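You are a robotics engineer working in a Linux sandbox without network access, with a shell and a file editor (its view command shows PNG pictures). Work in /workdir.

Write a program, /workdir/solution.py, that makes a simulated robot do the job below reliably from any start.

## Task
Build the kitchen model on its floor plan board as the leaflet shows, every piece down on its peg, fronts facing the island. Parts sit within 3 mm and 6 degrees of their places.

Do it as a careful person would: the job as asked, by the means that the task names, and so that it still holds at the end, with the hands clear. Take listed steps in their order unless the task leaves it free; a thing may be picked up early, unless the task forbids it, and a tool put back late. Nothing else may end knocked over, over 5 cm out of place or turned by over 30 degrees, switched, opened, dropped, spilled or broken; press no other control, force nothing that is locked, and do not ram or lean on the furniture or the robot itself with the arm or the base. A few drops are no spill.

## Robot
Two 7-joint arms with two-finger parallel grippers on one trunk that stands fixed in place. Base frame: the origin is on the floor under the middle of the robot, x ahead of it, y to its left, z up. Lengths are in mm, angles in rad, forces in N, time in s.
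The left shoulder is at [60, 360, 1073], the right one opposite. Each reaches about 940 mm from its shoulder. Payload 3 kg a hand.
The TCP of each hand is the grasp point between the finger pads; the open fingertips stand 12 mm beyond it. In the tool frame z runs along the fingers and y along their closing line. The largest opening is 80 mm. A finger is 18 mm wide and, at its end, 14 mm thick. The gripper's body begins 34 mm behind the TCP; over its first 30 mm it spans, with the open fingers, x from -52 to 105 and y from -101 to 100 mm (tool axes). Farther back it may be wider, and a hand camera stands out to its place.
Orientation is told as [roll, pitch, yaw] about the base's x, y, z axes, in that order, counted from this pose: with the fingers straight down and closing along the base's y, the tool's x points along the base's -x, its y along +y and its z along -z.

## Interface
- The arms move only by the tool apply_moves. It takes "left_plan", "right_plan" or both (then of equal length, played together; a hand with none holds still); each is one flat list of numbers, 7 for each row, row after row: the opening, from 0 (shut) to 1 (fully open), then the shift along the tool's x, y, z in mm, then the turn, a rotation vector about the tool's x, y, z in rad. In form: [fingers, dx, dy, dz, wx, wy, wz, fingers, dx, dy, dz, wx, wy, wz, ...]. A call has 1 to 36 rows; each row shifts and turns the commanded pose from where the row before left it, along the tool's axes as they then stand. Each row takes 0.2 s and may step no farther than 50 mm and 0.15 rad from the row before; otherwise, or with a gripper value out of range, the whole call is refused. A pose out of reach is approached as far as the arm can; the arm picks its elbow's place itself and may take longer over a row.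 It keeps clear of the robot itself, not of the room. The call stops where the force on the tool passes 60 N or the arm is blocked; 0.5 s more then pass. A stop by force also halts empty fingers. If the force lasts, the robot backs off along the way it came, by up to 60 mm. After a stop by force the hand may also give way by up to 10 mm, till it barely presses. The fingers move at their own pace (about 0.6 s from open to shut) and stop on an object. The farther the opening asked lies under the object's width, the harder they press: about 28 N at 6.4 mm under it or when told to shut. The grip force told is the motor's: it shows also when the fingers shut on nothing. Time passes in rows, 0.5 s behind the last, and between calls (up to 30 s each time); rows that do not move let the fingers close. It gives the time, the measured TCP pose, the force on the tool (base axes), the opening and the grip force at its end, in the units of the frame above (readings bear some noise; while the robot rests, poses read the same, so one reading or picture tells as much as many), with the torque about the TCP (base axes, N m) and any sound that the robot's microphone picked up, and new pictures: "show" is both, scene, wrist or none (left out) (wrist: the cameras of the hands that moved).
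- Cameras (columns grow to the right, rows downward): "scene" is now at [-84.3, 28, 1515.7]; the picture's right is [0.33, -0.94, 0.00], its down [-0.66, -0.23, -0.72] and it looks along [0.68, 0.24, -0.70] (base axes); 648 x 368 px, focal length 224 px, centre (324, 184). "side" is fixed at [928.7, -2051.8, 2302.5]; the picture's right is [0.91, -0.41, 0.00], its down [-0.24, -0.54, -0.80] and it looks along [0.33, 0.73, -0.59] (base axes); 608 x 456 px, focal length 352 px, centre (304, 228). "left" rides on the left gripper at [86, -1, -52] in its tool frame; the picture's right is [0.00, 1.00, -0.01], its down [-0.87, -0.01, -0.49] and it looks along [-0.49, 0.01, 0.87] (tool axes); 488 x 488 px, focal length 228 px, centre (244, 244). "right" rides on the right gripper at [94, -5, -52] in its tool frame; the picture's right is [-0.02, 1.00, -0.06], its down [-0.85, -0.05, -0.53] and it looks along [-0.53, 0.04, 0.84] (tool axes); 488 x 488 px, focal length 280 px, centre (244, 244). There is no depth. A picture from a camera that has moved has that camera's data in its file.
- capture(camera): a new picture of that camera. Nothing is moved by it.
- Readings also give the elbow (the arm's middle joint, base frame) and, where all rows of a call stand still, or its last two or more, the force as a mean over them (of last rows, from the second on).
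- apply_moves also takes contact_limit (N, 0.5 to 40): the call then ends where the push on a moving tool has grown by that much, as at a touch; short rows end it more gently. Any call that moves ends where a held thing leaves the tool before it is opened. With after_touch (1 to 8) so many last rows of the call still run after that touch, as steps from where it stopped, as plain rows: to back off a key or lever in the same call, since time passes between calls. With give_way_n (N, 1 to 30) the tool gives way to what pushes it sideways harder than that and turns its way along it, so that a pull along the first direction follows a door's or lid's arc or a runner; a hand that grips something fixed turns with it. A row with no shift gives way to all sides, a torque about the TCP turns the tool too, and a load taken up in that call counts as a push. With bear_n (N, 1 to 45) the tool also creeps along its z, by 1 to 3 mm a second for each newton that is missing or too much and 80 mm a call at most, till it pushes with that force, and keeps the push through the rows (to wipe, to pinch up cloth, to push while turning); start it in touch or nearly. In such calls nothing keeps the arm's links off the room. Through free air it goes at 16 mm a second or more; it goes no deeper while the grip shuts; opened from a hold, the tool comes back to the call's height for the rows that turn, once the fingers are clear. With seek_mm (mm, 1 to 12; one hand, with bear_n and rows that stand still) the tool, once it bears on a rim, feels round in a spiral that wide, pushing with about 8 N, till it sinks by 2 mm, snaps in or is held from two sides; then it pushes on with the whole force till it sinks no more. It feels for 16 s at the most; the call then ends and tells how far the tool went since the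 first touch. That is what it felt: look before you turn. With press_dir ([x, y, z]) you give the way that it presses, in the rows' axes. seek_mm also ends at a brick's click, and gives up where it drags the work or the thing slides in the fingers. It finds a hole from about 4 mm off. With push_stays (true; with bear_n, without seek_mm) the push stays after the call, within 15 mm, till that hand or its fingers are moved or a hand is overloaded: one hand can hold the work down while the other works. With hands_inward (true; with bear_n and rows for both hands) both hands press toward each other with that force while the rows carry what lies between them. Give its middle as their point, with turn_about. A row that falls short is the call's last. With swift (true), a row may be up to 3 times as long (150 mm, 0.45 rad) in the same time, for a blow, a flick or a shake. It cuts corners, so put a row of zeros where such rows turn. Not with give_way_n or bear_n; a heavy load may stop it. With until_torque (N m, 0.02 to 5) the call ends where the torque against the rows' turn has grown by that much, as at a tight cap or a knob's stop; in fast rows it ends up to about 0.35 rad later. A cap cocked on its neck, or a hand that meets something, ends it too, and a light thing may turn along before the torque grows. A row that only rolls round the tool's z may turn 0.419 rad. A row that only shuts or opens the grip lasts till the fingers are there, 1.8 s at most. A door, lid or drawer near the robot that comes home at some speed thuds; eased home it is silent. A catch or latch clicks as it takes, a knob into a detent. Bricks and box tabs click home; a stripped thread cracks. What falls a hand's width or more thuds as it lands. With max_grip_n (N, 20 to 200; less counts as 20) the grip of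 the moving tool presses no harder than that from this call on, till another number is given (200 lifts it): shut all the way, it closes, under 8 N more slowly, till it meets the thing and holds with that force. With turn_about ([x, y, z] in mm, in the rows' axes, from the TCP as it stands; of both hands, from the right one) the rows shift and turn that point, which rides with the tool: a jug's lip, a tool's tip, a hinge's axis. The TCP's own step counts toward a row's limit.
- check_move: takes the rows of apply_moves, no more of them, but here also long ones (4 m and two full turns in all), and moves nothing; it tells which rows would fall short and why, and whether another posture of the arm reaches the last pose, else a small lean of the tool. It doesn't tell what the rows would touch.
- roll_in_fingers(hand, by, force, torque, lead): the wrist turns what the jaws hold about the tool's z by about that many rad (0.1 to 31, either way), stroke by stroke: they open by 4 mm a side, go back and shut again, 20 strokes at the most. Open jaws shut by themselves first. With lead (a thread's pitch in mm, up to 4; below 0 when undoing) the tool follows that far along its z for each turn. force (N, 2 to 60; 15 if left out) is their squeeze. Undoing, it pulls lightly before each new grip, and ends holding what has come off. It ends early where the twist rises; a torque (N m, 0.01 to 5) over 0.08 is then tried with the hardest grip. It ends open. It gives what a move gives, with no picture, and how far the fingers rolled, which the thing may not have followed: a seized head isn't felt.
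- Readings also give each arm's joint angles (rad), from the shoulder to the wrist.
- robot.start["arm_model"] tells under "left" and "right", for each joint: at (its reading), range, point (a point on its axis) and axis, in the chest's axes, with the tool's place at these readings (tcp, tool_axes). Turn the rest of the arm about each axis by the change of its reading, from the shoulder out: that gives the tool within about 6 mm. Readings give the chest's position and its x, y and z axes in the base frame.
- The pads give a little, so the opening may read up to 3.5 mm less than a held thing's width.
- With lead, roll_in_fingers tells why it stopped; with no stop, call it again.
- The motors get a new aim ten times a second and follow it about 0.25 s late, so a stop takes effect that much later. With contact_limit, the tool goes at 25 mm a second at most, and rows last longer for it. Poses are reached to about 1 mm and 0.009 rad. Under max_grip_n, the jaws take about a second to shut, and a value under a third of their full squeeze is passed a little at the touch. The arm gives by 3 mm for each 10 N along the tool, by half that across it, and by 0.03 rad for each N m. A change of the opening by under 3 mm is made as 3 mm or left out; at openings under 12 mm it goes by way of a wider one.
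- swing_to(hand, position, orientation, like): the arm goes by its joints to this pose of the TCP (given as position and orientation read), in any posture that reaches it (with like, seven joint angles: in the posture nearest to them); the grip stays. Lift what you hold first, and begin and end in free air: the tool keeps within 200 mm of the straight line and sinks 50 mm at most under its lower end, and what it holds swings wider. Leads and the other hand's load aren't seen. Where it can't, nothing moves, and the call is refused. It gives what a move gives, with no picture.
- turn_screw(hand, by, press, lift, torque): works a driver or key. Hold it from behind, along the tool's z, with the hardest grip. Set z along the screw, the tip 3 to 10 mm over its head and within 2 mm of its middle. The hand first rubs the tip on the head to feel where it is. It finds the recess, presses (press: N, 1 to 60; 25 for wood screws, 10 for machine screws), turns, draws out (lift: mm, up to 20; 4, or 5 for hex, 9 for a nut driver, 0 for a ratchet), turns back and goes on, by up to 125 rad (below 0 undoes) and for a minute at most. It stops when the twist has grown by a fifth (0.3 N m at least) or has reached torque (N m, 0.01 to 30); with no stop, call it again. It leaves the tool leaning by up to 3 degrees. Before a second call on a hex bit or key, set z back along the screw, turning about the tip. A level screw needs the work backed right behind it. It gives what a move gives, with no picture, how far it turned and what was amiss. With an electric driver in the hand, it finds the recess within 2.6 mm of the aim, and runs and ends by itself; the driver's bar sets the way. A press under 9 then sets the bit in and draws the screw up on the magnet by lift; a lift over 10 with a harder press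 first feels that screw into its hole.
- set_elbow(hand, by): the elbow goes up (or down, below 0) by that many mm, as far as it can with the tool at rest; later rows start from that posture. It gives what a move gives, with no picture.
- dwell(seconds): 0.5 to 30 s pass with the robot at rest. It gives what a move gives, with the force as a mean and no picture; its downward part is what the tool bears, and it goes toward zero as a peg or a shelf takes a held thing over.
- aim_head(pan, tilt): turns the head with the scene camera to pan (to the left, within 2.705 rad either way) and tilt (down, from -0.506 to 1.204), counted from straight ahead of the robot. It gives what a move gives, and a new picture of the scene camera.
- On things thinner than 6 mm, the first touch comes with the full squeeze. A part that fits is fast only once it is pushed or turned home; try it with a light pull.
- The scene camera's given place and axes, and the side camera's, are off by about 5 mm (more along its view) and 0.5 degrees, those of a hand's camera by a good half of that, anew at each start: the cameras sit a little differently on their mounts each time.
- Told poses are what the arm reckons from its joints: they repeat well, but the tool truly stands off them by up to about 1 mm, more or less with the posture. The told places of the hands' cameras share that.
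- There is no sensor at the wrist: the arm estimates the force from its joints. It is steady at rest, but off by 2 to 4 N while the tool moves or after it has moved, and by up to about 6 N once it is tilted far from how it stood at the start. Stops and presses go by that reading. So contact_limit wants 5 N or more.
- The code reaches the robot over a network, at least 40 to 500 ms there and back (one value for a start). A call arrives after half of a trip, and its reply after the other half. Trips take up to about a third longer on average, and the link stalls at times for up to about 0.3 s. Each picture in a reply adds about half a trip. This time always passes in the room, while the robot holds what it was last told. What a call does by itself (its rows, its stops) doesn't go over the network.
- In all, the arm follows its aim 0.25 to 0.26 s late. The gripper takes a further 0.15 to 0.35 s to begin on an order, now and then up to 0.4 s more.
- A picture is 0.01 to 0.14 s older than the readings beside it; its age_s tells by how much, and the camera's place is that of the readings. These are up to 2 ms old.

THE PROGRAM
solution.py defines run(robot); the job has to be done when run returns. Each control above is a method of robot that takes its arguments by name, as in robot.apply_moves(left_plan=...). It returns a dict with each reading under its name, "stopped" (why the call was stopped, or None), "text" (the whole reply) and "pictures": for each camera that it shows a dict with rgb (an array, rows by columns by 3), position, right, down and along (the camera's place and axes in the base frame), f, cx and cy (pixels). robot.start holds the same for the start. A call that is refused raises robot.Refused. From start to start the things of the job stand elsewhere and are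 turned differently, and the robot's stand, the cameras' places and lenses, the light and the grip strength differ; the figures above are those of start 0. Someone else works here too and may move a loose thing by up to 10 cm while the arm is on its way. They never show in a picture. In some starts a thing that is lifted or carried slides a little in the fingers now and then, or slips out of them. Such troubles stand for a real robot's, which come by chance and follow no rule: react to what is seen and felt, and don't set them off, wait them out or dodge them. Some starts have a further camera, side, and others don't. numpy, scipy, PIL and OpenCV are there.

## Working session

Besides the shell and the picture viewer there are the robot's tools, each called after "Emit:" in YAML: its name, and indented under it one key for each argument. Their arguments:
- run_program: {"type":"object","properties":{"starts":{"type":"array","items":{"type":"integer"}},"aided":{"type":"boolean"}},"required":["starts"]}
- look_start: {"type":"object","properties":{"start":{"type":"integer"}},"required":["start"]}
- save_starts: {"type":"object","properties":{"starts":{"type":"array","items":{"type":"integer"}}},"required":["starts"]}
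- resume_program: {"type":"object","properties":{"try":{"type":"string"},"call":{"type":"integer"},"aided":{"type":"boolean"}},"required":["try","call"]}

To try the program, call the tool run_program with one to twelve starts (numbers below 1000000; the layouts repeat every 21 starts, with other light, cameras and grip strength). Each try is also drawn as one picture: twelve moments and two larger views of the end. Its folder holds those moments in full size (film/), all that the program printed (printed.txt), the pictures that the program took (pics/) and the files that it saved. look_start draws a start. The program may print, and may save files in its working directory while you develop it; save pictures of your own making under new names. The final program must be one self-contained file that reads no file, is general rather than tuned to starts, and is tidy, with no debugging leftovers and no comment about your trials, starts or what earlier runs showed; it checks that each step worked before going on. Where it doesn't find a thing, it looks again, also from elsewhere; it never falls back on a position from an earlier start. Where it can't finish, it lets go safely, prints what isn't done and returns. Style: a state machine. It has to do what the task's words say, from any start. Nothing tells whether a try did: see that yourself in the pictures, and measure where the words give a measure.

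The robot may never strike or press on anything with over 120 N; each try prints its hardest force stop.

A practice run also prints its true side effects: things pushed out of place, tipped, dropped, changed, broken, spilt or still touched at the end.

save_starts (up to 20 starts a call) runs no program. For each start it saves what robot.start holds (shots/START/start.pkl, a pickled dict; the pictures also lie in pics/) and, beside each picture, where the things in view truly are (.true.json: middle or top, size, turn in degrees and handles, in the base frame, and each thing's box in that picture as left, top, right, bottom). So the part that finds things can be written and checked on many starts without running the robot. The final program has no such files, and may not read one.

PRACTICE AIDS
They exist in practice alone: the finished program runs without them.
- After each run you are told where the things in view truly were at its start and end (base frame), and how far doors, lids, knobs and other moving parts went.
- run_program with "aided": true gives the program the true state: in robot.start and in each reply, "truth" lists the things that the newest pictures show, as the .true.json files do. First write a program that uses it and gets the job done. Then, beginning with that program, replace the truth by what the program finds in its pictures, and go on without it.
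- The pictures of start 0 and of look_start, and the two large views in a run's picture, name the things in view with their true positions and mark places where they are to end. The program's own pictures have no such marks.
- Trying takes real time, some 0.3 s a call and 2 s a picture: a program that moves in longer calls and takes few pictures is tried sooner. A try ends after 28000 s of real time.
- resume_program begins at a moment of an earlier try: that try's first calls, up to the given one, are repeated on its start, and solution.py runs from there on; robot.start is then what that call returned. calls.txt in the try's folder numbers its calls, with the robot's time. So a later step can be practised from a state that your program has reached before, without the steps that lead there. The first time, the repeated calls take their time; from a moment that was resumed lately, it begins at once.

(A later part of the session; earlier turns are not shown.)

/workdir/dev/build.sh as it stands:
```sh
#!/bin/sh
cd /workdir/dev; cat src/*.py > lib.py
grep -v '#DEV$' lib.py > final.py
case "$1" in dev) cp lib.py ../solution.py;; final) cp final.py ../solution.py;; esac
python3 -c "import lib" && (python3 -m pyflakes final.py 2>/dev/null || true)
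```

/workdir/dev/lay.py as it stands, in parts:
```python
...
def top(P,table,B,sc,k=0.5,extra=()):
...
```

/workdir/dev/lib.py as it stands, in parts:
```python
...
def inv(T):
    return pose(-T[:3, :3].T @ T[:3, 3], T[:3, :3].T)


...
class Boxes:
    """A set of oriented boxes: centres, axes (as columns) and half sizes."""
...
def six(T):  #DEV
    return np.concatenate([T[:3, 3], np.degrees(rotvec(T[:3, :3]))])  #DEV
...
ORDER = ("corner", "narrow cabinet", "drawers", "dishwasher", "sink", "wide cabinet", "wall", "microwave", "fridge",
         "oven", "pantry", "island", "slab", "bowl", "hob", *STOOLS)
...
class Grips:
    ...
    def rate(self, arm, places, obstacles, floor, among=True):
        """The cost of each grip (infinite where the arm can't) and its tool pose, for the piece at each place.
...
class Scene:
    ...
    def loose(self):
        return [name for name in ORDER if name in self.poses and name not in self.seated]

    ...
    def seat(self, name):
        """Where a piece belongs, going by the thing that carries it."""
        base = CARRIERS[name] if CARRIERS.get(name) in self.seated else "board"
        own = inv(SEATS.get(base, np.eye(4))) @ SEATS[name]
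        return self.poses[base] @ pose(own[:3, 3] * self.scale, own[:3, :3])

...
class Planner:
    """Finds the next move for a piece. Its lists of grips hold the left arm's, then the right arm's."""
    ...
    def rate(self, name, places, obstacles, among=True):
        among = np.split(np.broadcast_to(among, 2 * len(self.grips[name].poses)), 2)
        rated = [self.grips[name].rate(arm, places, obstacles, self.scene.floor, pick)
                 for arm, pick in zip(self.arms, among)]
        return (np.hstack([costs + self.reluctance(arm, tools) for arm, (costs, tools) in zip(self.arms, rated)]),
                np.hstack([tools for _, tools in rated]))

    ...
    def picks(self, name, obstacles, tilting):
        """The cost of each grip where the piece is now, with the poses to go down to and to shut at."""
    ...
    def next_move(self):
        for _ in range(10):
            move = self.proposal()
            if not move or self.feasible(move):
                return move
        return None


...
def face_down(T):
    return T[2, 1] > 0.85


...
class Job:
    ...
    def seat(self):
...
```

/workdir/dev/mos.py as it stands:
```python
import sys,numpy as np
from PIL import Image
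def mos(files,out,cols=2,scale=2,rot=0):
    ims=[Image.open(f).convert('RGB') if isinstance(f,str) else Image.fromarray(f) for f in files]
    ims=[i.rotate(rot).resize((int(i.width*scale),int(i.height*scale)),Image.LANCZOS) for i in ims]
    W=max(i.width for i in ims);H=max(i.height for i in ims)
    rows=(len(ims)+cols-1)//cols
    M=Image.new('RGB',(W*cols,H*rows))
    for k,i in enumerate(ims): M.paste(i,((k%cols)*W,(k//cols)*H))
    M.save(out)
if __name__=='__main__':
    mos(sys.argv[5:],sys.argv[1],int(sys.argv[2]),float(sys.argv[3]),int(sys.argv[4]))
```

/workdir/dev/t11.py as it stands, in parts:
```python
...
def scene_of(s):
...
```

```bash
cd /workdir/dev; cat src/15_model.py src/50_grips.py src/60_scene.py
```

```text
# ---------------------------------------------------------------- the kit, at its nominal size
# A piece's frame stands on its underside: x along its width, its front towards -y.
# The board's frame has x along the back row and y towards that row.

BOARD_SIZE, BOARD_TOP = (270, 210), 12.0
PEG_INSET, PEG_HEIGHT, PIN_RADIUS = 11.2, 6.5, 2.7
DEPTH, LOW, TALL = 30.0, 46.0, 108.0
TABLE_SIZE, USUAL_HEIGHT = (606, 958), 740.0

CABINETS = {    # width, height, then x, y and turn on the board
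    "corner": (32, LOW, -106, 68.5, 0), "narrow cabinet": (38, LOW, -70, 68.5, 0),
    "drawers": (26, LOW, -37, 68.5, 0), "dishwasher": (29, LOW, -107, 38, np.pi / 2),
    "sink": (44, LOW, -107, 0.5, np.pi / 2), "wide cabinet": (54, LOW, -107, -49.5, np.pi / 2),
    "microwave": (30, TALL, -8, 68.5, 0), "fridge": (52, TALL, 34, 68.5, 0),
    "oven": (35, TALL, 78.5, 68.5, 0), "pantry": (25, TALL, 109.5, 68.5, 0)}
SEATS = {name: pose((x, y, BOARD_TOP), rot_z(turn)) for name, (_, _, x, y, turn) in CABINETS.items()}
SEATS.update({"wall": pose((-73, 92.5, BOARD_TOP)), "island": pose((12, -15.5, BOARD_TOP)),
              "slab": pose((12, -19, BOARD_TOP + 37)), "hob": pose((12, -4.5, BOARD_TOP + 47.5)),
              "bowl": pose((12, -31.7, BOARD_TOP + 47.5)),
              "left stool": pose((-9, -71.5, BOARD_TOP)), "right stool": pose((33, -71.5, BOARD_TOP))})
FOOTPRINTS = {name: (sizes[0], DEPTH) for name, sizes in CABINETS.items()}
FOOTPRINTS.update({"wall": (98, 16), "island": (76, 44)})
STOOLS = ("left stool", "right stool")
ORDER = ("corner", "narrow cabinet", "drawers", "dishwasher", "sink", "wide cabinet", "wall", "microwave", "fridge",
         "oven", "pantry", "island", "slab", "bowl", "hob", *STOOLS)
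CARRIERS = {"slab": "island", "bowl": "slab", "hob": "slab"}
FAMILIES = (ORDER[7:11], ("wall",), ("island",), ORDER[:6], ("slab",), ("hob",), ("bowl",), STOOLS, ("rest",))
FRONTS = {      # handles and panels: x, width, lower and upper end
    "narrow cabinet": [(-3.5, 2, 25, 38), (3.5, 2, 25, 38)], "sink": [(-3.5, 2, 25, 38), (3.5, 2, 25, 38)],
    "drawers": [(0, 13, 35, 37), (0, 13, 22, 24), (0, 13, 10, 12)], "dishwasher": [(0, 27, 4.5, 36)],
    "wide cabinet": [(-13, 2, 25, 38), (5, 2, 25, 38), (23, 2, 25, 38)], "pantry": [(8, 2, 42, 64)],
    "microwave": [(0, 27, 55, 79), (-2.8, 16, 60.5, 74), (9, 4, 60.5, 74)],
    "oven": [(0, 32, 16.5, 81), (0, 22, 51, 66), (0, 22, 23, 37.5)],
    "fridge": [(0, 48, 91, 104), (0, 2, 5, 90.5), (-3.5, 2, 43, 64), (3.5, 2, 43, 64)]}


def peg_outline(name, inset):
    width, depth = FOOTPRINTS[name]
    return apply(SEATS[name], lifted(rectangle(width - inset, depth - inset), 0))[:, :2]


def board_shape():
    shape = Shape(4.0).prism(rectangle(*BOARD_SIZE), 0, BOARD_TOP)
    for name in FOOTPRINTS:
        shape.printed(peg_outline(name, 0.5), BOARD_TOP)
        shape.prism(peg_outline(name, PEG_INSET), BOARD_TOP, BOARD_TOP + (15 if name == "wall" else 5.4), "wood")
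    for name in STOOLS:
        shape.printed(circle(9.7, *SEATS[name][:2, 3]), BOARD_TOP)
        shape.prism(circle(PIN_RADIUS, *SEATS[name][:2, 3], sides=8), BOARD_TOP, BOARD_TOP + 5, "wood")
    return shape


def cabinet_shape(name):
    width, height = CABINETS[name][:2]
    outline = rectangle(width, DEPTH)
    if height == TALL:
        shape, top = Shape().prism(outline, 0, TALL, "dark"), TALL
    else:
        top = LOW - 3.5
        shape = Shape().prism(outline, 0, top, "dark", UP).prism(outline, top, LOW, "stone", -UP)
    if name == "sink":
        shape.uncover(shape.skin[:, 1, 2] > 0.9)
    return shape.fronted(FRONTS[name], top) if name in FRONTS else shape


def island_shape():
    shape = Shape().prism(rectangle(76, 44), 0, 43, "dark")
    rims = [span for side in (-1, 1) for span in ((27.5 * side, 38 * side, -22, 22, 36, 43),
                                                  (-38, 38, 13.8 * side, 22 * side, 36, 43))]
    shape.boxes = Boxes.spanning((-38, 38, -22, 22, 0, 36.5), *rims)
    return shape


def slab_shape():
    x = np.linspace(-41, 41, 7)
    plate = np.concatenate([np.column_stack([x, -28.5 + 7 * (x / 41) ** 2]),
                            [[41.1, 3], [41, 28.5], [14, 28.6], [-14, 28.6], [-41, 28.5], [-41.1, 3]]])
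    return (Shape(2.0).prism(rectangle(54, 26, 0, 3.5), 0, 6).prism(plate, 6, 10.5, "stone")
            .prism(rectangle(35, 12, 0, 14.5), 10.5, 15, "wood").prism(circle(2.5, 0, -12.7, 8), 10.5, 15, "wood"))


def hob_shape():
    shape = Shape(2.5).prism(rectangle(49.4, 23.5), 0, 9, "steel").printed(rectangle(11.6, 18.3), 9, "dark")
    for x, y in itertools.product((-15, 15), (-5, 5)):
        shape.printed(circle(4.7, x, y, 8), 9, "dark")
    shape.key = shape.boxes, "stone"
    return shape


SHAPES = {name: cabinet_shape(name) for name in CABINETS}
SHAPES.update({
    "wall": Shape(4.0).prism(rectangle(98, 16), 0, TALL, "plain").prism(rectangle(98, 14, 0, -15), 68, TALL, "dark",
                                                                        (0, 1, 0)),
    "island": island_shape(), "slab": slab_shape(), "hob": hob_shape(),
    "bowl": Shape().prism(circle(7.9), 5.8, 14.9, "blue", -UP, circle(8.8)).prism(circle(7.4), 0, 5.8, "blue", UP),
    "rest": Shape(4.0).prism(rectangle(104, 52), 0, 8.5, "wood").prism(rectangle(90, 6), 8.5, 27)})
SHAPES.update(dict.fromkeys(STOOLS, Shape().prism(circle(10), 0, 1.6, "steel", UP)
                            .prism(circle(10), 1.6, 8, "steel", -UP, circle(5)).prism(circle(2.4, sides=8), 8, 29, "steel")
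                            .prism(circle(9.9), 29.2, 37.4, "red")))
BOARD, PADS = board_shape(), pads_shape()
TABLE = Shape(12.0).prism(rectangle(*TABLE_SIZE), -1, 0, "plain")
LEAFLET_PLACE = pose((70, -35, 0))
LEAFLET = Boxes.spanning((0, 160, -440, 0, 0, 325)).at(pose(R=rot([0, 0.52, 0])))
ROOM = Boxes.spanning(      # round the table: the room's wall, and the things on the other tables
    (-1500, 1500, 478, 700, -700, 1500), (-200, 900, -900, -560, -40, 320), (303, 900, -900, 480, -40, 320))


def kit_at(scale):
    """The shapes of a kit of that size; the wall's wooden rest isn't part of the model."""
    return {name: shape if name == "rest" else shape.scaled(scale) for name, shape in {**SHAPES, "board": BOARD}.items()}


def peg_height(name):
    return 16.0 if name == "wall" else PEG_HEIGHT


def turns_alike(name):
    """In how many turns about its upright axis a piece looks and fits the same."""
    return 24 if name in ("bowl", *STOOLS) else 2 if name in ("corner", "island", "hob", "rest") else 1


def standing_turns(name):
    """The ways a piece can be set down and picked up again, upright first."""
    rolls = {"wall": (0, 180, -90), "slab": (0, 180), "bowl": (0, 80, 180), "rest": (0,)}.get(
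        name, (0, 90, 180) if turns_alike(name) > 1 else (0, 90, -90, 180))
    sideways = () if turns_alike(name) > 2 or name in ("slab", "rest", "hob") else (90, -90)[:3 - turns_alike(name)]
    return [rot([np.radians(a), 0, 0]) for a in rolls] + [rot([0, np.radians(a), 0]) for a in sideways]


# ---------------------------------------------------------------- grips

PAD = np.array([[x, z] for x in np.linspace(-8.5, 8.5, 18) for z in np.linspace(-5.5, 11.5, 18)])
FLIP = pose(R=rot_z(np.pi))
FINGER_PLAY = 7.0       # how much wider than a piece the fingers open at least


def grip_zones(name):
    """Pairs of opposite faces to hold a piece by: closing axis, span of the part between them, and a cost."""
    if name in CABINETS:
        half, height = CABINETS[name][0] / 2, CABINETS[name][1]
        return [(axis, (-half, half, -DEPTH / 2, DEPTH / 2, 0, height), 0) for axis in range(3)]
    if name in STOOLS:
        return [(0, (-10, 10, -12, 12, 24, 44), 0), (0, (-9.5, 9.5, -5, 5, 0, 6), 2), (2, (-7, 7, -7, 7, 0, 38), 1)]
    return {"wall": [(1, (-49, 49, -22, 8, 68, TALL), 0), (1, (-49, 49, -8, 8, 0, 64), 0.3),
                     (2, (-49, 49, -22, -8, 68, TALL), 1)],
            "island": [(1, (-38, 38, -22, 22, 0, 43), 0), (0, (27.5, 38, -11, 11, 36.5, 43), 1),
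                       (2, (-38, 38, -22, 22, 0, 43), 1)],
            "slab": [(0, (-17.5, 17.5, 8.5, 20.5, 10.5, 15), 0.5), (1, (-9, 9, 8.5, 20.5, 10.5, 15), 1),
                     (1, (-9, 9, -28.5, 28.5, 1, 12), 0), (2, (-26, 26, -9, 6, 0, 10.5), 1)],
            "hob": [(axis, (-25, 25, -12, 12, 0, 9), 0) for axis in range(3)],
            "bowl": [(0, (-9, 9, -11, 11, 1, 21), 0), (2, (-6, 6, -6, 6, 0, 15), 1)]}[name]


def zone_grips(axis, span):
    """Tool poses in the piece's frame that put the pads on a zone, and the share of the pad that bears."""
    plane = [i for i in range(3) if i != axis]
    low, high = span[plane].T
    spots = [[(a + b) / 2] + [end + way * inset for inset in (8, 20) if b - a > 2 * inset + 9
                              for end, way in ((a, 1), (b, -1))] for a, b in zip(low, high)]
    for angle, spot in itertools.product(np.radians(np.arange(0, 360, 15)), itertools.product(*spots)):
        along = np.zeros(3)
        along[plane] = np.cos(angle), np.sin(angle)
        R = np.array([np.cross(np.eye(3)[axis], along), np.eye(3)[axis], along]).T
        sideways, ahead = R[plane, 0], R[plane, 2]
        beyond = 8.5 * np.abs(ahead) + 9 * np.abs(sideways) + 1 - np.where(ahead > 0, high - spot, spot - low)
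        tcp = span.mean(1)
        tcp[plane] = spot - 3.5 * ahead - np.sign(ahead) * np.maximum(beyond, 0) * (
            np.abs(ahead) > np.where(high - low > (high - low).min(), 0.75, 0.45))
        pad = tcp[plane] + PAD @ [sideways, ahead]
        yield pose(tcp, R), np.all((pad > low) & (pad < high), 1).mean()


def hand_costs(arm, tools, gap, obstacles, floor):
    """How awkward each tool pose is for the arm; infinite where the hand has no room."""
    body, obstacles = arm.body(gap), obstacles + arm.other_arm.grown(10)
    hands = body.at_each(tools)
    gaps = hands.gaps(obstacles, 14.0).min(1, initial=14.0).reshape(-1, len(body))
    heights = (hands.centres[:, 2] - hands.extents()[:, 2] - floor).reshape(-1, len(body))
    fingers, rest = gaps[:, :4].min(1), np.minimum(gaps, heights)[:, 4:].min(1)
    rest = np.minimum(rest, arm.wrist_boxes(tools).gaps(obstacles, 14.0).min(1, initial=14.0))
    span = arm.span(tools)
    costs = (2.0 * np.arccos(np.clip(-tools[:, 2, 2], -1, 1)) + np.maximum(0, 8 - fingers) / 5 + (14 - rest) / 8
             + 0.12 * arm.twist(tools) ** 2 + np.maximum(0, 20 - np.minimum(span - SPAN[0], SPAN[1] - span)) / 20)
    return np.where((fingers > 0.8) & (rest > 3.5) & (heights.min(1) > 0.5) & arm.reaches(tools), costs, np.inf)


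class Grips:
    """The ways to hold one piece."""

    def __init__(self, name, shape, scale):
        self.shape = shape
        turns = turns_alike(name)
        self.alike = np.array([pose(R=rot_z(2 * np.pi * i / turns)) for i in range(turns)])
        rows = []
        for axis, span, cost in grip_zones(name):
            span = np.reshape(span, (3, 2)) * scale
            width = np.ptp(span[axis])
            if width < FULL_GAP - 12:
                poses, bearing = map(np.array, zip(*zone_grips(axis, span)))
                rows += [(T @ turn, width, cost + 1.5 * (1 - share / bearing.max())) for turn in (np.eye(4), FLIP)
                         for T, share in zip(poses, bearing) if share > 0.25 * bearing.max()]
        self.poses, self.widths, self.costs = map(np.array, zip(*rows))
        self.fitting = {}

    def fit(self, arm, down):
        """Which grips leave the hand clear of the piece itself, also as it leaves it against the way down."""
        key = arm.hand, *np.round(down * 2)
        if key not in self.fitting:
            boxes = Boxes.union(self.shape.boxes.at(pose(depth * unit(key[1:]))) for depth in (0, 20, 45))
            fits = np.zeros(len(self.poses), bool)
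            for width in set(self.widths):
                pick, body = self.widths == width, arm.body(width + 6)
                gaps = body.at_each(self.poses[pick]).gaps(boxes, 4.0).min(1).reshape(-1, len(body))
                fits[pick] = (gaps[:, :4].min(1) > 0.3) & (gaps[:, 4:].min(1) > 3)
            self.fitting[key] = fits
        return self.fitting[key]

    def rate(self, arm, places, obstacles, floor, among=True):
        """The cost of each grip (infinite where the arm can't) and its tool pose, for the piece at each place.

        The places differ only by a turn about the upright.
        """
        tools = np.asarray(places)[:, None, None] @ (self.alike[:, None] @ self.poses)
        usable = self.fit(arm, -places[0][2, :3]) & among & (tools[..., 2, 2] < -0.45) & (np.abs(tools[..., 2, 1]) < 0.72)
        usable[usable] = arm.reaches(tools[usable]) & arm.reaches(shifted(tools[usable], 50 * UP))
        costs = np.full(usable.shape, np.inf)
        middle = apply(places[0], self.shape.middle)
        for width in set(self.widths[usable.any((0, 1))]):
            pick = usable & (self.widths == width)
            chosen = tools[pick]
            lever = np.sum(np.cross(middle - chosen[:, :3, 3], UP) * chosen[:, :3, 1], 1)
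            blind = obstacles.hide(middle + 5 * UP, (chosen @ arm.lens)[:, :3, 3])
            costs[pick] = hand_costs(arm, chosen, width + FINGER_PLAY, obstacles, floor) + np.abs(lever) / 15 + 1.5 * blind
        best = np.arange(len(places))[:, None], costs.argmin(1), np.arange(len(self.poses))
        return costs[best] + self.costs, tools[best]

    def rate_tilted(self, arm, T, tilt, obstacles, floor):
        """The same for a hand that leans sideways and tips the piece towards itself: costs, first and last poses.

        At the first pose the hand is wide open, with its upper finger just behind the piece's far edge.
        """
        square = T @ self.poses
        costs, entries, tools = np.full(len(square), np.inf), square.copy(), square.copy()
        usable = self.fit(arm, -T[2, :3]) & (square[:, 2, 2] < -0.6) & (np.abs(square[:, 2, 1]) < 0.1)
        piece, hand, pads = self.shape.boxes.at(T), arm.body(FULL_GAP), hand_boxes(FULL_GAP - 22)[:2].grown(-5)
        for i in np.flatnonzero(usable):
            turned = nudged(T, np.concatenate([np.zeros(3), tilt * np.cross(square[i, :3, 1], UP)]))
            tools[i] = shifted(turned, (self.lowest(T) - self.lowest(turned)) * UP) @ self.poses[i]
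            side = np.sign(tools[i, 2, 1])
            edge = np.max(side * apply(inv(tools[i]) @ T, self.shape.hull)[:, 1])
            entries[i] = tools[i] @ pose((0, side * max(0, edge + 4 - FULL_GAP / 2), 0))
            usable[i] = hand.at(entries[i]).gap(piece, 5) > 3 and pads.at(entries[i]).gap(piece, 5) < 0
        if usable.any():
            costs[usable] = np.maximum(hand_costs(arm, entries[usable], FULL_GAP, obstacles, floor), hand_costs(
                arm, tools[usable], self.widths[usable].max() + FINGER_PLAY, obstacles, floor))
        return costs + self.costs + 1 + 5 * abs(tilt), entries, tools

    def lowest(self, T):
        return apply(T, self.shape.hull)[:, 2].min()


# ---------------------------------------------------------------- what is where

class Scene:
    """The table, the board and the pieces, as last seen."""

    def __init__(self, table, board, scale):
        self.table, self.poses, self.seated = table, {}, []
        self.measure(board, scale)

    def measure(self, board, scale):
        """Takes the table's height and the kit's size from the board."""
        self.poses["board"], self.scale, self.kit, self.floor = board, scale, kit_at(scale), board[2, 3]
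        self.table = shifted(self.table, (self.floor - self.table[2, 3]) * UP)
        self.leaflet = self.table @ shifted(LEAFLET_PLACE, (-20, 55, 0))

    @property
    def board(self):
        return self.poses["board"]

    def loose(self):
        return [name for name in ORDER if name in self.poses and name not in self.seated]

    def next_piece(self):
        return next((name for name in ORDER if name not in self.seated), None)

    def unseat(self, name):
        """Takes a piece, and what it carries, off the list of the seated ones."""
        self.seated = [other for other in self.seated if other != name]
        for other in self.riders(name):
            self.unseat(other)

    def forget(self, name):
        self.unseat(name)
        self.poses.pop(name, None)

    def riders(self, name):
        return [other for other in self.seated if CARRIERS.get(other, "board") == name]

    def update(self, name, T):
        """Gives a thing a new pose; what is seated on it goes along."""
        for other in self.riders(name):
            self.update(other, T @ inv(self.poses[name]) @ self.poses[other])
        self.poses[name] = T

    def sits(self, name, T, play):
        """Whether a piece at that pose, give or take that level play, is down on its peg."""
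        offset, turns = inv(self.seat(name)) @ T, turns_alike(name)
        return (np.hypot(*offset[:2, 3]) < play and abs(offset[2, 3]) < 3 and offset[2, 2] > np.cos(0.1)
                and (turns > 2 or abs(wrap(yaw_of(offset) * turns)) < play / 28 * turns))

    def seat(self, name):
        """Where a piece belongs, going by the thing that carries it."""
        base = CARRIERS[name] if CARRIERS.get(name) in self.seated else "board"
        own = inv(SEATS.get(base, np.eye(4))) @ SEATS[name]
        return self.poses[base] @ pose(own[:3, 3] * self.scale, own[:3, :3])

    def boxes(self, name, T=None):
        return self.kit[name].boxes.at(self.poses[name] if T is None else T)

    def middle(self, name):
        return apply(self.poses[name], self.kit[name].middle)

    def pieces(self, *without):
        return Boxes.union(self.boxes(name) for name in self.poses if name not in ("board", *without))

    def screens(self, *without):
        """What can hide a piece from a camera."""
        return self.pieces(*without) + LEAFLET.at(self.leaflet)

    def things(self, *without):
        """All that stands on or around the table."""
        return ROOM.at(self.table) + LEAFLET.grown(6).at(self.leaflet) + self.boxes("board") + self.pieces(*without)

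    def top(self, height=0.0):
        """The table top, with a layer of that height on it."""
        x, y = np.array(TABLE_SIZE) / 2
        return Boxes.spanning((-x, x, -y, y, -40, height)).at(self.table)

    def headroom(self):
        """What an empty hand keeps clear of until it has looked: all that a piece could fill."""
        return self.top((TALL + 8) * self.scale)

    def rise_to_clear(self, boxes):
        """How far the boxes have to rise to be well above all pieces."""
        return self.headroom().top() + 15 - boxes.bottom()

    def floor_at(self, points, margin=0.0):
        """The height of the table or the board, taken wider by a margin, under the points."""
        inside = np.abs(apply(inv(self.board), points)[..., :2]) < self.kit["board"].size[:2] / 2 + margin
        return self.floor + inside.all(-1) * BOARD_TOP * self.scale
```

```bash
cd /workdir/dev; cat src/40_arm.py
```

```text
# ---------------------------------------------------------------- arms

UPPER_ARM, FOREARM, WRIST_OFFSET, HAND_LENGTH = 326.6, 392.8, 88.0, 207.0
SPAN = (222.0, 714.0)           # shoulder to wrist, folded and stretched
TWIST = 2.72                    # usable turn of the last joint to either side of its middle
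FULL_GAP = 80.0
RISES = (0, 15, 30, 50, 70, 95, 120, 145, 220, 320)
LINK_RADIUS, LINK_MARGIN = 58.0, 14.0


class Trouble(Exception):
    """A step didn't go as planned."""


class NoWay(Trouble):
    """The arm can't get to a pose."""


@dataclasses.dataclass
class Journey:
    """Where a hand is to go, and what it has to keep clear of."""

    goal: np.ndarray
    body: Boxes                 # the hand and its load, in the tool frame
    obstacles: Boxes
    beyond: tuple = ()          # poses that have to be open to the arm from the goal
    cushion: Boxes = Boxes()    # what the hand alone keeps clear of


class Arm:
    """One arm: its readings, its commanded pose, its reach and the room that it takes."""

    def __init__(self, robot, hand):
        self.robot, self.hand = robot, hand
        self.side = 1.0 if hand == "left" else -1.0
        self.model = {key: np.array(value) for key, value in robot.start["arm_model"][hand].items()}
        self.chest = pose(robot.start["chest position"])
        self.shoulder = apply(self.chest, self.model["point"][0])
        self.read(robot.start)
        self.aim, self.opening = self.tool, min(self.gap, FULL_GAP)
        self.home = pose((300, self.side * 340, 1400), FINGERS_DOWN)
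        self.other_arm = Boxes.spanning((0, 365, -215 * self.side, -480 * self.side, 1380, 1730),
                                        (-200, 135, -250 * self.side, -470 * self.side, 700, 1600))
        self.mount = np.zeros(6)
        self.first_shot = self.shoot()
        self.lens = inv(self.tool) @ self.first_shot.told

    def read(self, reply):
        R = Rotation.from_euler("xyz", reply[self.hand + "_orientation"]).as_matrix() @ FINGERS_DOWN
        self.tool = pose(reply[self.hand + "_position"], R)
        self.gap = reply[self.hand + "_finger_gap"]
        self.force = np.array(reply[self.hand + "_wrist_force"])
        self.joints = np.array(reply[self.hand + "_joint angles"])
        self.reply = reply  #DEV
        self.stopped, self.text = reply["stopped"], reply["text"]

    def shoot(self):
        picture = self.robot.capture(camera=self.hand)["pictures"][self.hand]
        return Shot(picture, self.mount, self.tool, hand_screen(self.gap).at(self.tool))

    def preview(self, tool):
        """A shot with a stale picture, to tell what the camera would see from that tool pose."""
        shot = copy.copy(self.first_shot)
        shot.told, shot.blockers = tool @ self.lens, hand_screen(FULL_GAP).at(tool)
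        return shot

    def follow(self, waypoints, pace=45.0, turn=0.14, opening=None, rest=1, **options):
        """Moves through the waypoints at that pace per row; tells whether the move ran without a stop."""
        if opening is not None:
            self.opening = float(np.clip(opening, 0, FULL_GAP))
        steps, at = [], self.aim
        for target in waypoints:
            distance, angle = apart(at, target)
            count = int(np.ceil(max(distance / pace, angle / turn) - 1e-4))
            steps += [between(at, target, (i + 1) / count) for i in range(count)]
            at = target
        steps += [at] * max(rest, not steps)
        for first in range(0, len(steps), 36):
            rows, passed = [], [self.aim] + steps[first:first + 36]
            for step in steps[first:first + 36]:
                change = inv(self.aim) @ step
                rows += [self.opening / FULL_GAP, *change[:3, 3], *rotvec(change[:3, :3])]
                self.aim = step
            self.read(self.robot.apply_moves(**{self.hand + "_plan": [float(v) for v in rows]}, **options))
            distance, angle = apart(self.aim, self.tool)
            if self.stopped or distance > 8 or angle > 0.08:
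                self.aim = nearest_on(passed, self.tool) if "row's line" in str(self.stopped) else self.tool
                return False
        return True

    def move(self, waypoints, pace=45.0, **options):
        if not self.follow(waypoints, pace, **options):
            raise Trouble(f"the {self.hand} arm was stopped ({self.stopped or 'it fell short'})")

    def correction(self, target):
        """The aim that would bring the tool from where it reads to the target."""
        return target @ inv(self.tool) @ self.aim

    def home_in(self, target, point, tolerance):
        """Corrects the aim until a point that rides with the tool stands above its place at the target."""
        for share in (1.0, 0.7, 0.5):
            if np.linalg.norm((apply(target, point) - apply(self.tool, point))[:2]) < tolerance:
                break
            self.move([between(self.aim, self.correction(target), share)], 6.0, rest=0)

    def wrist(self, tools):
        """Where the hand hangs from the wrist, and the way from there to the wrist's middle."""
        along = tools[..., :3, 2]
        root = tools[..., :3, 3] - HAND_LENGTH * along
        back = self.shoulder - root
        return root, unit(back - along * np.sum(back * along, -1, keepdims=True))

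    def span(self, tools):
        root, way = self.wrist(tools)
        return np.linalg.norm(root + WRIST_OFFSET * way - self.shoulder, axis=-1)

    def lean_and_heading(self, tools):
        """Splits orientations into a lean off the plumb line and a heading within the last joint's range."""
        along, across = tools[..., :3, 2], tools[..., :3, 0]
        level = -across[..., :2] - along[..., :2] * (across[..., 2:] / np.maximum(1 - along[..., 2:], 1e-6))
        middle = self.easy_heading(tools)
        heading = middle + wrap(np.arctan2(level[..., 1], level[..., 0]) - middle)
        return unit(np.cross(-UP, along)) * np.arccos(np.clip(-along[..., 2:], -1, 1)), heading

    def easy_heading(self, tools):
        out = tools[..., :3, 3] - HAND_LENGTH * tools[..., :3, 2] - self.shoulder
        return np.arctan2(out[..., 1], out[..., 0]) - self.side * np.pi / 4

    def twist(self, tools):
        return np.abs(self.lean_and_heading(tools)[1] - self.easy_heading(tools))

    def reaches(self, tools, spare=0.0):
        span = self.span(tools)
        return (span > SPAN[0] + spare) & (span < SPAN[1] - spare) & (self.twist(tools) < TWIST)

    def within_reach(self, tool):
        """The pose, shifted level towards or away from the shoulder as far as the arm needs."""
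        for _ in range(4):
            span = self.span(tool)
            excess = span - np.clip(span, SPAN[0] - 5, SPAN[1] - 1)
            if abs(excess) < 0.2:
                break
            tool = shifted(tool, -excess * unit((self.wrist(tool)[0] - self.shoulder) * [1, 1, 0]))
        return tool

    def chain(self, joints):
        """The tool pose at these joint angles, the Jacobian (m, rad), and each joint's axis and point."""
        R, shift, axes, points = np.eye(3), self.chest[:3, 3], np.zeros((7, 3)), np.zeros((7, 3))
        for i, turn in enumerate(joints - self.model["at"]):
            axes[i], points[i] = R @ self.model["axis"][i], R @ self.model["point"][i] + shift
            step = rot(axes[i] * turn)
            R, shift = step @ R, step @ (shift - points[i]) + points[i]
        tool = pose(R @ self.model["tcp"] + shift, R @ self.model["tool_axes"].T)
        return tool, np.vstack([np.cross(axes, tool[:3, 3] - points).T / 1000, axes.T]), axes, points

    def solve(self, joints, target):
        """The nearest joint angles that put the tool at a pose close by, or None."""
        low, high = self.model["range"].T
        free = np.ones(7)
        for _ in range(8):
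            tool, slopes, _, _ = self.chain(joints)
            turn = cv2.Rodrigues(target[:3, :3] @ tool[:3, :3].T)[0].ravel()
            error = np.concatenate([(target[:3, 3] - tool[:3, 3]) / 1000, turn])
            if np.abs(error).max() < 4e-4:
                return joints
            slopes = slopes * free
            wanted = joints + slopes.T @ np.linalg.solve(slopes @ slopes.T + 1e-5 * np.eye(6), error)
            joints = np.clip(wanted, low + 0.01, high - 0.01)
            free *= joints == wanted
        return None

    def link_room(self, joints, obstacles):
        """How far the arm's links, taken as balls, stay from the obstacles."""
        _, _, axes, points = self.chain(joints)
        elbow, wrist = points[3], points[4]
        forearm = axes[4] * np.sign(axes[4] @ (elbow - wrist))
        balls = np.array([points[2], elbow + 45 * axes[3], elbow - 45 * axes[3], wrist + 320 * forearm,
                          wrist + 220 * forearm, wrist + 110 * forearm - self.side * 60 * axes[5],
                          wrist - self.side * 72 * axes[5], wrist])
        return obstacles.distances(balls).min() - LINK_RADIUS

    def swivel(self, joints):
        """How far the elbow stands beside the upright plane through shoulder and wrist."""
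        points = self.chain(joints)[3]
        return (points[3] - points[0]) @ unit(np.cross(UP, points[4] - points[0]))

    def postures(self, joints, obstacles):
        """This posture, then those that the elbow can swing to while the tool rests, the most upright first."""
        if abs(self.swivel(joints)) < 110:
            yield joints
        tool, found = self.chain(joints)[0], [joints]
        need = min(LINK_MARGIN, self.link_room(joints, obstacles) - 3)
        for sense in (-1, 1):
            q, way = joints, sense * np.linalg.svd(self.chain(joints)[1])[2][-1]
            for _ in range(10):
                idle = np.linalg.svd(self.chain(q)[1])[2][-1]
                way = idle * np.sign(idle @ way)
                q = self.solve(np.clip(q + 0.25 * way, *self.model["range"].T), tool)
                if q is None or self.link_room(q, obstacles) < need or abs(q[2]) > max(1.5, abs(joints[2])):
                    break
                found.append(q)
        yield from sorted(found, key=lambda q: abs(self.swivel(q)) + 40 * abs(q[2]) + 30 * abs(q[4])
                          - 1.5 * min(self.link_room(q, obstacles), 70))

    def track(self, joints, way, obstacles):
        """The postures in which the arm would follow the way, as far as it reaches and stays clear."""
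        need, passed = min(LINK_MARGIN, self.link_room(joints, obstacles) - 1), []
        for tool in way:
            joints = self.solve(joints, tool)
            if joints is None or self.link_room(joints, obstacles) < need:
                break
            passed.append(joints)
        return passed

    def legs(self, joints, way, obstacles, beyond=()):
        """Splits a way into legs (posture to start in, poses, last posture) that keep the links clear, or None.

        The poses beyond its end have to be open to the arm without a further change of posture.
        """
        legs = []
        while len(legs) < 5:
            best = (joints, [])
            for posture in self.postures(joints, obstacles):
                passed = self.track(posture, [*way, *beyond], obstacles)
                if len(passed) == len(way) + len(beyond):
                    return legs + [(posture, way, passed[-1])]
                best = max(best, (posture, passed), key=lambda option: len(option[1]))
            count = min(len(best[1]) - 1, len(way))
            if count < 1:
                break
            joints = best[1][count - 1]
            legs.append((best[0], way[:count], joints))
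            way = way[count:]
        return None

    def take_posture(self, joints):
        """Swings the elbow in small steps, so that the tool stays where it is."""
        start = self.joints
        count = int(np.ceil(np.abs(joints - start).max() / 0.4 - 0.15))
        orientation = Rotation.from_matrix(self.aim[:3, :3] @ FINGERS_DOWN).as_euler("xyz")
        for i in range(count):
            like = start + (joints - start) * (i + 1) / count
            self.read(self.robot.swing_to(hand=self.hand, position=self.aim[:3, 3].tolist(),
                                          orientation=orientation.tolist(), like=like.tolist()))
            log("swing", self.hand, like, self.joints, apart(self.aim, self.tool), self.text.split("\n")[0])  #DEV

    def rehearse(self, joints, start, journey):
        """The posture in which a journey would end, or None if there is no clear way."""
        obstacles, beyond = journey.obstacles + self.other_arm, journey.beyond
        way = self.route(start, journey.goal, journey.body, obstacles + journey.cushion)
        legs = way and self.legs(joints, way, obstacles, beyond)
        if not legs: log("  rehearsal fails", "legs" if way else "route", len(beyond))  #DEV
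        return legs[-1][-1] if legs else None

    def travel(self, journey, pace=45.0, **options):
        """Makes a journey by a clear way. The other arm has to be at home."""
        obstacles, beyond = journey.obstacles + self.other_arm, journey.beyond
        way = self.route(self.aim, journey.goal, journey.body, obstacles + journey.cushion)
        for _ in range(8 if way else 0):
            legs = self.legs(self.joints, way, obstacles, beyond)
            if not legs:
                break
            self.take_posture(legs[0][0])
            clear = len(self.track(self.joints, [*way, *beyond], obstacles))
            through = clear == len(way) + len(beyond)
            leg = way if through else way[:max(clear - 1, 0)]
            if leg and not self.confirms(leg):
                break
            if leg:
                self.move(leg, pace, **options)
            if through:
                return
            way = way[len(leg):]
        log("no way", way is None, self.aim[:3, 3], journey.goal[:3, 3], self.joints)  #DEV
        raise NoWay(f"the {self.hand} arm has no clear way")

    def confirms(self, waypoints):
        """Asks the robot whether it can follow the waypoints from where it stands."""
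        keep = np.unique(np.linspace(0, len(waypoints) - 1, min(36, len(waypoints))).round().astype(int))
        rows, at = [], self.aim
        for i in keep:
            change = inv(at) @ waypoints[i]
            rows += [self.opening / FULL_GAP, *change[:3, 3], *rotvec(change[:3, :3])]
            at = waypoints[i]
        try:
            return "fall short" not in self.robot.check_move(**{self.hand + "_plan": [float(v) for v in rows]})["text"]
        except self.robot.Refused:
            return False

    def body(self, gap):
        """The hand with its camera and bracket, in the tool frame."""
        camera = Boxes.spanning((-14, 14, -14, 14, -27, 1)).at(self.lens)
        bracket = Boxes.spanning((30, self.lens[0, 3], -12, 12, -100, self.lens[2, 3] - 16))
        return hand_boxes(gap) + camera + bracket

    def wrist_boxes(self, tools):
        root, way = self.wrist(tools)
        frames = tools.copy()
        frames[:, :3] = np.stack([way, np.cross(tools[:, :3, 2], way), tools[:, :3, 2], root], -1)
        return Boxes.spanning((30, 150, 56 * self.side, -120 * self.side, -70, 55)).at_each(frames)

    def sweep(self, start, goal, step=30.0):
        """Poses from start to goal that turn the hand the way round that its last joint allows."""
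        (lean0, heading0), (lean1, heading1) = self.lean_and_heading(start), self.lean_and_heading(goal)
        travel = goal[:3, 3] - start[:3, 3]
        turn = np.hypot(heading1 - heading0, np.linalg.norm(lean1 - lean0))
        count = max(1, int(np.ceil(max(np.linalg.norm(travel) / step, turn / 0.125))))
        return [pose(start[:3, 3] + k * travel,
                     rot(lean0 + k * (lean1 - lean0)) @ rot_z(heading0 + k * (heading1 - heading0)) @ FINGERS_DOWN)
                for k in np.arange(1, count + 1) / count]

    def clearances(self, tools, body, obstacles, far=24.0):
        """How far the hand, with what it holds, and the wrist stay from the obstacles at each pose."""
        hand = body.at_each(tools).gaps(obstacles, far).reshape(len(tools), len(body) * len(obstacles))
        return np.hstack([hand, self.wrist_boxes(tools).gaps(obstacles, far)]).min(1, initial=far)

    def detours(self, start, goal):
        """The corners of ways from start to goal: straight up, level and straight down; then bent away from the sides."""
        low, high = sorted((start[2, 3], goal[2, 3]))
        lower = [low + rise for rise in (145, 70, 15) if low + rise < high - 40]
        asides = [(-80, -40 * self.side, 0), (30, -100 * self.side, 0), (-160, -80 * self.side, 0)]
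        for height, aside in itertools.chain(
                itertools.product(lower + [high + rise for rise in RISES], [None]),
                itertools.product(lower + [high + rise for rise in (30, 80, 140, 220)], asides)):
            if height < max(high, self.home[2, 3]) + 1:
                corners = [shifted(end, (height - end[2, 3]) * UP) for end in (start, goal)]
                corners[1:1] = [shifted(corner, aside) for corner in corners if aside]
                yield [start] + [self.within_reach(corner) for corner in corners] + [goal]

    def route(self, start, goal, body, obstacles, margin=14.0):
        """The simplest way from start to goal that keeps the body clear, or None."""
        ends = np.array([start, goal])
        rooms = self.clearances(ends, body, obstacles)
        for corners in self.detours(start, goal):
            way = [self.within_reach(tool) for a, b in zip(corners, corners[1:])
                   if max(apart(a, b)) > 0.01 for tool in self.sweep(a, b, 42.0)][:-1] + [goal]
            tools = np.array(way + [between(a, b, 0.5) for a, b in zip([start] + way, way)])
            away = np.linalg.norm(tools[:, None, :3, 3] - ends[:, :3, 3], axis=2)
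            aside = (np.linalg.norm(tools[:, None, :2, 3] - ends[:, :2, 3], axis=2)
                     + 70 * np.linalg.norm(tools[:, None, :3, :3] - ends[:, :3, :3], axis=(2, 3)))
            need = rooms - 1.5 + 0.2 * np.maximum(aside - 4, 0)
            need = np.minimum(margin, np.maximum(need, np.where(away > 150, 2, -np.inf)).min(1))
            if np.all(self.clearances(tools, body, obstacles, margin) >= need):
                return way
        return None

    def viewpoints(self, chance, points, ways, near, obstacles, count=12000):
        """Clear poses, drawn by chance, from which the camera faces one of the points from about its way."""
        pick = chance.integers(len(points), size=count)
        outward = unit(ways[pick] + chance.normal(0, 0.25, (count, 3)))
        eyes = points[pick] + outward * near * chance.uniform(0.7, 1.8, (count, 1))
        leans, headings = chance.normal(0, 0.35, (count, 3)) * [1, 1, 0], chance.uniform(-np.pi, np.pi, (count, 1)) * UP
        tools = np.tile(np.eye(4), (count, 1, 1))
        tools[:, :3, :3] = (Rotation.from_rotvec(leans) * Rotation.from_rotvec(headings)).as_matrix() @ FINGERS_DOWN
        tools[:, :3, 3] = eyes - tools[:, :3, :3] @ self.lens[:3, 3]
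        facing = np.sum(tools[:, :3, :3] @ self.lens[:3, 2] * outward, 1) < -0.87
        ahead = (tools[:, 0, 3] > 280) & (tools[:, 1, 3] * self.side > -300)
        tools = tools[facing & ahead & (np.linalg.norm(leans, axis=1) < 0.7) & self.reaches(tools, 10)][:600]
        return tools[self.clearances(tools, self.body(FULL_GAP), obstacles + self.other_arm) > 18][:250]
```

```bash
cd /workdir/dev; sh build.sh; cat t11.py par.sh rf.sh; (sh par.sh t11.py 150; sh rf.sh) 2>&1 | tail -60
```

```text
from ds import *
def scene_of(s):
    d=load(s);B,sc,m=pickle.load(open(f'/workdir/data/cal{s}.pkl','rb'))
    S=Scene(TT[s],B,sc);S.poses=pickle.load(open(f'/workdir/data/poses{s}.pkl','rb'));S.leaflet=pickle.load(open(f'/workdir/data/leaf{s}.pkl','rb'))
    for n,T in true_poses(d['truth'].values(),sc).items():
        if n in ORDER[:-2] or n=='rest': T[2,3]=S.floor;S.poses[n]=T
    arms=[Arm(Rb(d),h) for h in HANDS]
    for a in arms:
        q=np.array([0,-0.87,0,2.13,0,1.89,0.]);a.joints=a.track(q,a.sweep(a.chain(q)[0],a.home),Boxes())[-1];a.aim=a.tool=a.home
    return S,arms
if __name__=='__main__':
  LOG[0]=open('/tmp/t11_%s.log'%sys.argv[1],'w')
  for s in [int(x) for x in sys.argv[1:]]:
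    S,arms=scene_of(s);P=Planner(S,arms);out=[];t=time.time();log('=====',s)
    for k in range(45):
        if len(S.seated)==17: break
        n=ORDER[len(S.seated)]
        if n=='wall' and face_down(S.poses[n]): S.poses[n]=S.seat(n);S.seated.append(n);continue
        m=P.next_move()
        out+=['x']*len(P.setbacks);P.setbacks=[]
        if not m: out.append(n.upper()+'!!');S.poses[n]=S.seat(n);S.seated.append(n);continue
        tl=apart(m.entry,m.tool)[0]>.01
        if m.target is None: S.poses[n]=S.seat(n);S.seated.append(n);out+=[n[:4]+'~']*int(tl)
        else: S.poses[m.name]=m.target;out.append(m.name[:4]+'~'*int(tl)+('' if m.name==n else '<'+n[:3]))
    print(s,k,round(time.time()-t),' '.join(out),flush=True)
#!/bin/sh
export OMP_NUM_THREADS=1 OPENBLAS_NUM_THREADS=1
(timeout 570 python3 $1 1 2 3 4 5 6 7 8 9 10 > /tmp/a.txt 2>&1 &  timeout 570 python3 $1 12 13 14 15 16 17 18 19 20 21 > /tmp/b.txt 2>&1; wait); cat /tmp/a.txt /tmp/b.txt | grep -v '^  File "/nix' | cut -c1-${2:-400}
grep -h -A1 "=====\|rehearsal" /tmp/t11_1.log /tmp/t11_12.log | grep -v "^route\|^--" | sed 's/\.[0-9]*//g;s/rehearsal fails//;s/infeasible//' | tr '\n' ' ' | tr -s ' ' | sed 's/=====/\n/g' | grep '\[' | cut -c1-250
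1 22 14 corn dish oven<sin wide frid
2 21 8 micr<nar pant<nar DRAWERS!! left<wal hob
3 21 10 frid<cor narr sink oven
4 21 17 oven<nar frid<nar micr<nar NARROW CABINET!! slab
5 22 6 dish micr oven slab<pan hob
6 20 11 draw micr slab
7 20 6 narr frid<sin sink
8 21 6 frid<cor micr<dra draw hob
9 23 12 pant<nar narr dish bowl<wal frid oven
10 18 6 draw wall~
12 21 12 narr draw sink oven x
13 19 7 pant<cor sink HOB!!
14 21 6 oven<cor narr micr pant
15 21 8 narr draw wide slab
16 20 8 narr draw dish
17 18 5 pant
18 22 8 micr<cor draw wall~ oven pant hob
19 23 9 corn oven<nar pant<dra draw sink micr<wid
20 18 7 frid
21 22 7 sink micr frid oven pant
 12 legs 1 [415 53 792 -12 164 1] 
```

```bash
cd /workdir/dev; cat lay.py | head -60; grep -A40 "===== 2$" /tmp/t11_1.log | cut -c1-220 | head -30; echo; grep -A40 "===== 4$" /tmp/t11_1.log | cut -c1-220 | head -20; echo;  grep -A90 "===== 13$" /tmp/t11_12.log | cut -c1-220 | grep -B6 -A3 "hob" | head -40
```

```text
from ds import *
def top(P,table,B,sc,k=0.5,extra=()):
    im=np.full((int(760*k),int(1200*k),3),255,np.uint8)
    px=lambda p:np.int32(np.round(np.stack([(800-p[...,1])*k,(1100-p[...,0])*k],-1)))
    def bx(b,c,th=1):
        for cs in b.corners(): 
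            h=cv2.convexHull(px(cs))
            cv2.polylines(im,[h],True,c,1) if th>0 else cv2.fillConvexPoly(im,h,c)
    bx(TABLE.boxes.at(table),(0,0,0));bx(BOARD.boxes.scaled(sc).at(B),(200,150,50))
    for n,T in P.items():
        if n not in SHAPES: continue
        b=SHAPES[n].boxes.scaled(sc).at(T);h=b.top()-B[2,3]
        bx(b,(255,0,0) if h>80 else (60,60,60) if h>30 else (0,160,255),-1)
        cv2.putText(im,n[:3],tuple(map(int,px(T[:3,3])+[8,-8])),0,.35,(0,0,200))
    for b,c in extra: bx(b,c)
    return im
if __name__=='__main__':
    from mos import mos
    ims=[]
    for s in [int(x) for x in sys.argv[1:]]:
        d=calibrated(s);P=true_poses(d['truth'].values(),d['scale'])
        im=top(P,TT[s],d['board'],d['scale']);cv2.putText(im,str(s),(5,20),0,.7,(0,0,0));ims.append(im)
    mos(ims,'/tmp/lay.png',3,1)
===== 2
route corner 0.047 0.102
move corner left tool [622.   -16.   758.36] [ 0. -0. -1.] 30.408 47.408 grip [ 0.    0.   25.36] to [738.69 341.07 744.4 ] True 0.0
route microwave 0.138 6.893
move microwave left tool [484.   553.   819.13] [-0. -0. -1.] 28.507 45.507 grip [ 0.    0.   86.13] to [518.61 274.67 733.  ] False 0.0
route pantry 0.067 8.888
move pantry left tool [612.   531.   819.13] [ 0.  0. -1.] 28.507 43.238 grip [ 0.    0.   86.13] to [668.91 139.81 744.4 ] False 0.0
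route narrow cabinet 1.582 1.517
move narrow cabinet left tool [540.23 604.43 771.74] [ 0.22  0.45 -0.87] 28.507 45.507 grip [ 1.75  0.   38.74] to [742.45 307.07 744.4 ] True 0.0
route dishwasher 1.497 2.892
move dishwasher left tool [773.36 -75.36 772.09] [ 0.18 -0.18 -0.97] 28.507 45.507 grip [-0.91  0.   39.09] to [709.78 338.83 744.4 ] True 0.0
route sink 1.123 3.209
move sink left tool [709.32 -53.62 772.21] [ 0.  0. -1.] 28.507 45.507 grip [12.91  0.   39.21] to [674.36 334.91 744.4 ] True 0.0
route wide cabinet 1.662 2.662
move wide cabinet left tool [521.52 115.54 771.74] [ 0.23 -0.44 -0.87] 28.507 45.507 grip [-7.41  0.   38.74] to [627.14 329.68 744.4 ] True 0.0
route left stool 1.281 6.19
move left stool left tool [838.83 259.56 770.73] [ 0.1  -0.24 -0.97] 19.005 36.005 grip [ 0.    0.91 37.73] to [539.97 164.7  733.  ] False 0.0
route wall 0.683 0.044
move wall left tool [823.   463.   820.12] [ 0.  0. -1.] 28.507 45.507 grip [ 0.   -6.65 87.12] to [764.81 312.41 744.4 ] True 0.0
route microwave 0.001 0.791
move microwave left tool [518.61 274.67 819.13] [-0.  0. -1.] 28.507 45.507 grip [ 0.    0.   86.13] to [748.93 248.51 744.4 ] True 0.0
route fridge 0.443 0.863
move fridge left tool [638.   451.   819.13] [ 0.  0. -1.] 28.507 45.507 grip [ 0.    0.   86.13] to [753.33 208.85 744.4 ] True 0.0
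route oven 0.022 1.52
move oven left tool [666.   540.   819.13] [-0.  0. -1.] 28.507 45.507 grip [ 0.    0.   86.13] to [757.98 166.82 744.4 ] True 0.0
route pantry 0.329 2.336
move pantry left tool [668.91 139.81 830.53] [-0. -0. -1.] 28.507 45.507 grip [ 0.    0.   86.13] to [761.22 137.54 744.4 ] True 0.0
route island 1.366 1.612
move island left tool [566.49 -95.42 780.68] [-0. -0. -1.] 9.978 26.978 grip [31.12  0.   47.68] to [671.69 220.84 744.4 ] True 0.0
route slab 3.697 3.405

===== 4
route corner 0.042 0.202
move corner left tool [286.   150.   762.94] [ 0. -0. -1.] 29.823 46.823 grip [ 0.    0.   24.94] to [502.88 209.28 749.18] True 0.0
route oven 1.633 8.598
move oven right tool [251.64 438.29 821.13] [-0.55  0.44 -0.71] 27.959 44.959 grip [ 0.46  0.   83.13] to [328.75  46.52 738.  ] False 0.0
route fridge 0.251 6.761
move fridge right tool [344.   302.   822.15] [ 0.  0. -1.] 48.463 65.463 grip [ 0.    0.   84.15] to [283.53 124.49 738.  ] False 0.0
route microwave 0.017 7.0
move microwave left tool [451.   414.   822.15] [-0.  0. -1.] 27.959 44.959 grip [ 0.    0.   84.15] to [604.69 323.98 738.  ] False 0.0
route drawers 1.978 2.877
move drawers left tool [257.77 503.5  775.35] [-0.53  0.47 -0.71] 27.959 44.959 grip [ 3.73  0.   37.35] to [510.53 145.43 749.18] True 0.0
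route dishwasher 0.455 0.762
move dishwasher right tool [ 397.76 -297.04  762.94] [-0. -0. -1.] 27.959 44.959 grip [-5.51  0.   24.94] to [474.54 206.82 749.18] True 0.0
route sink 0.107 0.202
move sink left tool [404.   -97.   762.94] [-0.  0. -1.] 27.959 44.959 grip [ 0.    0.   24.94] to [439.84 202.66 749.18] True 0.0
route wide cabinet 0.695 3.118
move wide cabinet right tool [285.31 282.15 776.25] [-0.09  0.24 -0.97] 27.959 44.959 grip [ 0.91  0.   38.25] to [393.57 197.12 749.18] True 0.0
route wall 1.299 2.121
move wall left tool [551.64 443.4  833.69] [-0.47  0.17 -0.87] 27.959 44.959 grip [-1.75 -6.52 95.69] to [528.74 181.4  749.18] True 0.0
route microwave 0.697 1.493

route island 1.294 1.374
move island left tool [ 605.3  -172.66  780.89] [-0. -0. -1.] 10.9 27.9 grip [-34.     0.    50.89] to [709.66 132.61 742.46] True 0.0
route slab 2.865 3.762
move slab right tool [ 712.99 -209.03  755.82] [-0.26  0.04 -0.97] 36.333 53.333 grip [ 0.   14.15 25.82] to [706.05 132.2  780.87] True 0.0
route bowl 0.631 1.943
move bowl left tool [ 679.83 -154.11  745.96] [ 0.05 -0.25 -0.97] 18.685 35.685 grip [-0.45 -0.78 15.96] to [692.95 130.73 791.77] True 0.0
route hob 1.313 3.133
move hob right tool [ 606.88 -267.22  744.92] [-0.25  0.06 -0.97] 51.904 68.904 grip [ 0.    0.91 14.92] to [721.01 133.89 791.77] True 0.0
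route left stool 0.0 0.387
move left stool left tool [671.9  493.9  768.79] [ 0. -0. -1.] 20.762 37.762 grip [-0.    0.   38.79] to [649.45 147.76 742.46] True 0.0
route right stool 0.0 1.228
```

```bash
cd /workdir/dev; cat > t22.py <<'E'
from t11 import *
from lay import top
from mos import mos
def until_fail(s):
    S,arms=scene_of(s);P=Planner(S,arms)
    for k in range(45):
        if len(S.seated)==17: break
        n=ORDER[len(S.seated)]
        if n=='wall' and face_down(S.poses[n]): S.poses[n]=S.seat(n);S.seated.append(n);continue
        m=P.next_move();P.setbacks=[]
        if not m: return S,arms,P,n
        if m.target is None: S.poses[n]=S.seat(n);S.seated.append(n)
        else: S.poses[m.name]=m.target
if __name__=='__main__':
    LOG[0]=open('/dev/null','w');ims=[]
    for s in map(int,sys.argv[1:]):
        S,arms,P,n=until_fail(s)
        print(s,n,six(S.poses[n]),'table frame',six(inv(S.table)@S.poses[n]),S.scale)
        things=S.things(n);fixed=S.things(n,*S.loose())
        for nm,ob in (('things',things),('fixed',fixed),('none',Boxes())):
            print(nm,[np.isfinite(P.picks(n,ob,t)[0]).sum() for t in (0,1)],np.isfinite(P.rate(n,[S.seat(n)],ob)[0]).sum())
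        ims.append(top(S.poses,S.table,S.board,S.scale,0.7))
    mos(ims,'/tmp/lay.png',2,1)
E
python3 t22.py 2 4 13
```

```text
2 drawers [ 738.  653.  733.   -0.   -0. -126.] table frame [  44.52  421.06    0.     -0.     -0.   -132.75] 0.950248228785372
things [np.int64(0), np.int64(0)] 9
fixed [np.int64(0), np.int64(0)] 10
none [np.int64(64), np.int64(64)] 118
4 narrow cabinet [287. 543. 738.   0.   0. 123.] table frame [-216.39  435.72    0.      0.      0.    118.18] 0.9319816907197002
things [np.int64(0), np.int64(0)] 40
fixed [np.int64(5), np.int64(5)] 40
none [np.int64(82), np.int64(82)] 333
13 hob [ 636. -126.  745.    0.    0.  -82.] table frame [  22.1  -224.45    0.      0.      0.    -81.85] 0.9513693674335926
things [np.int64(0), np.int64(0)] 26
fixed [np.int64(0), np.int64(0)] 26
none [np.int64(72), np.int64(72)] 132
```

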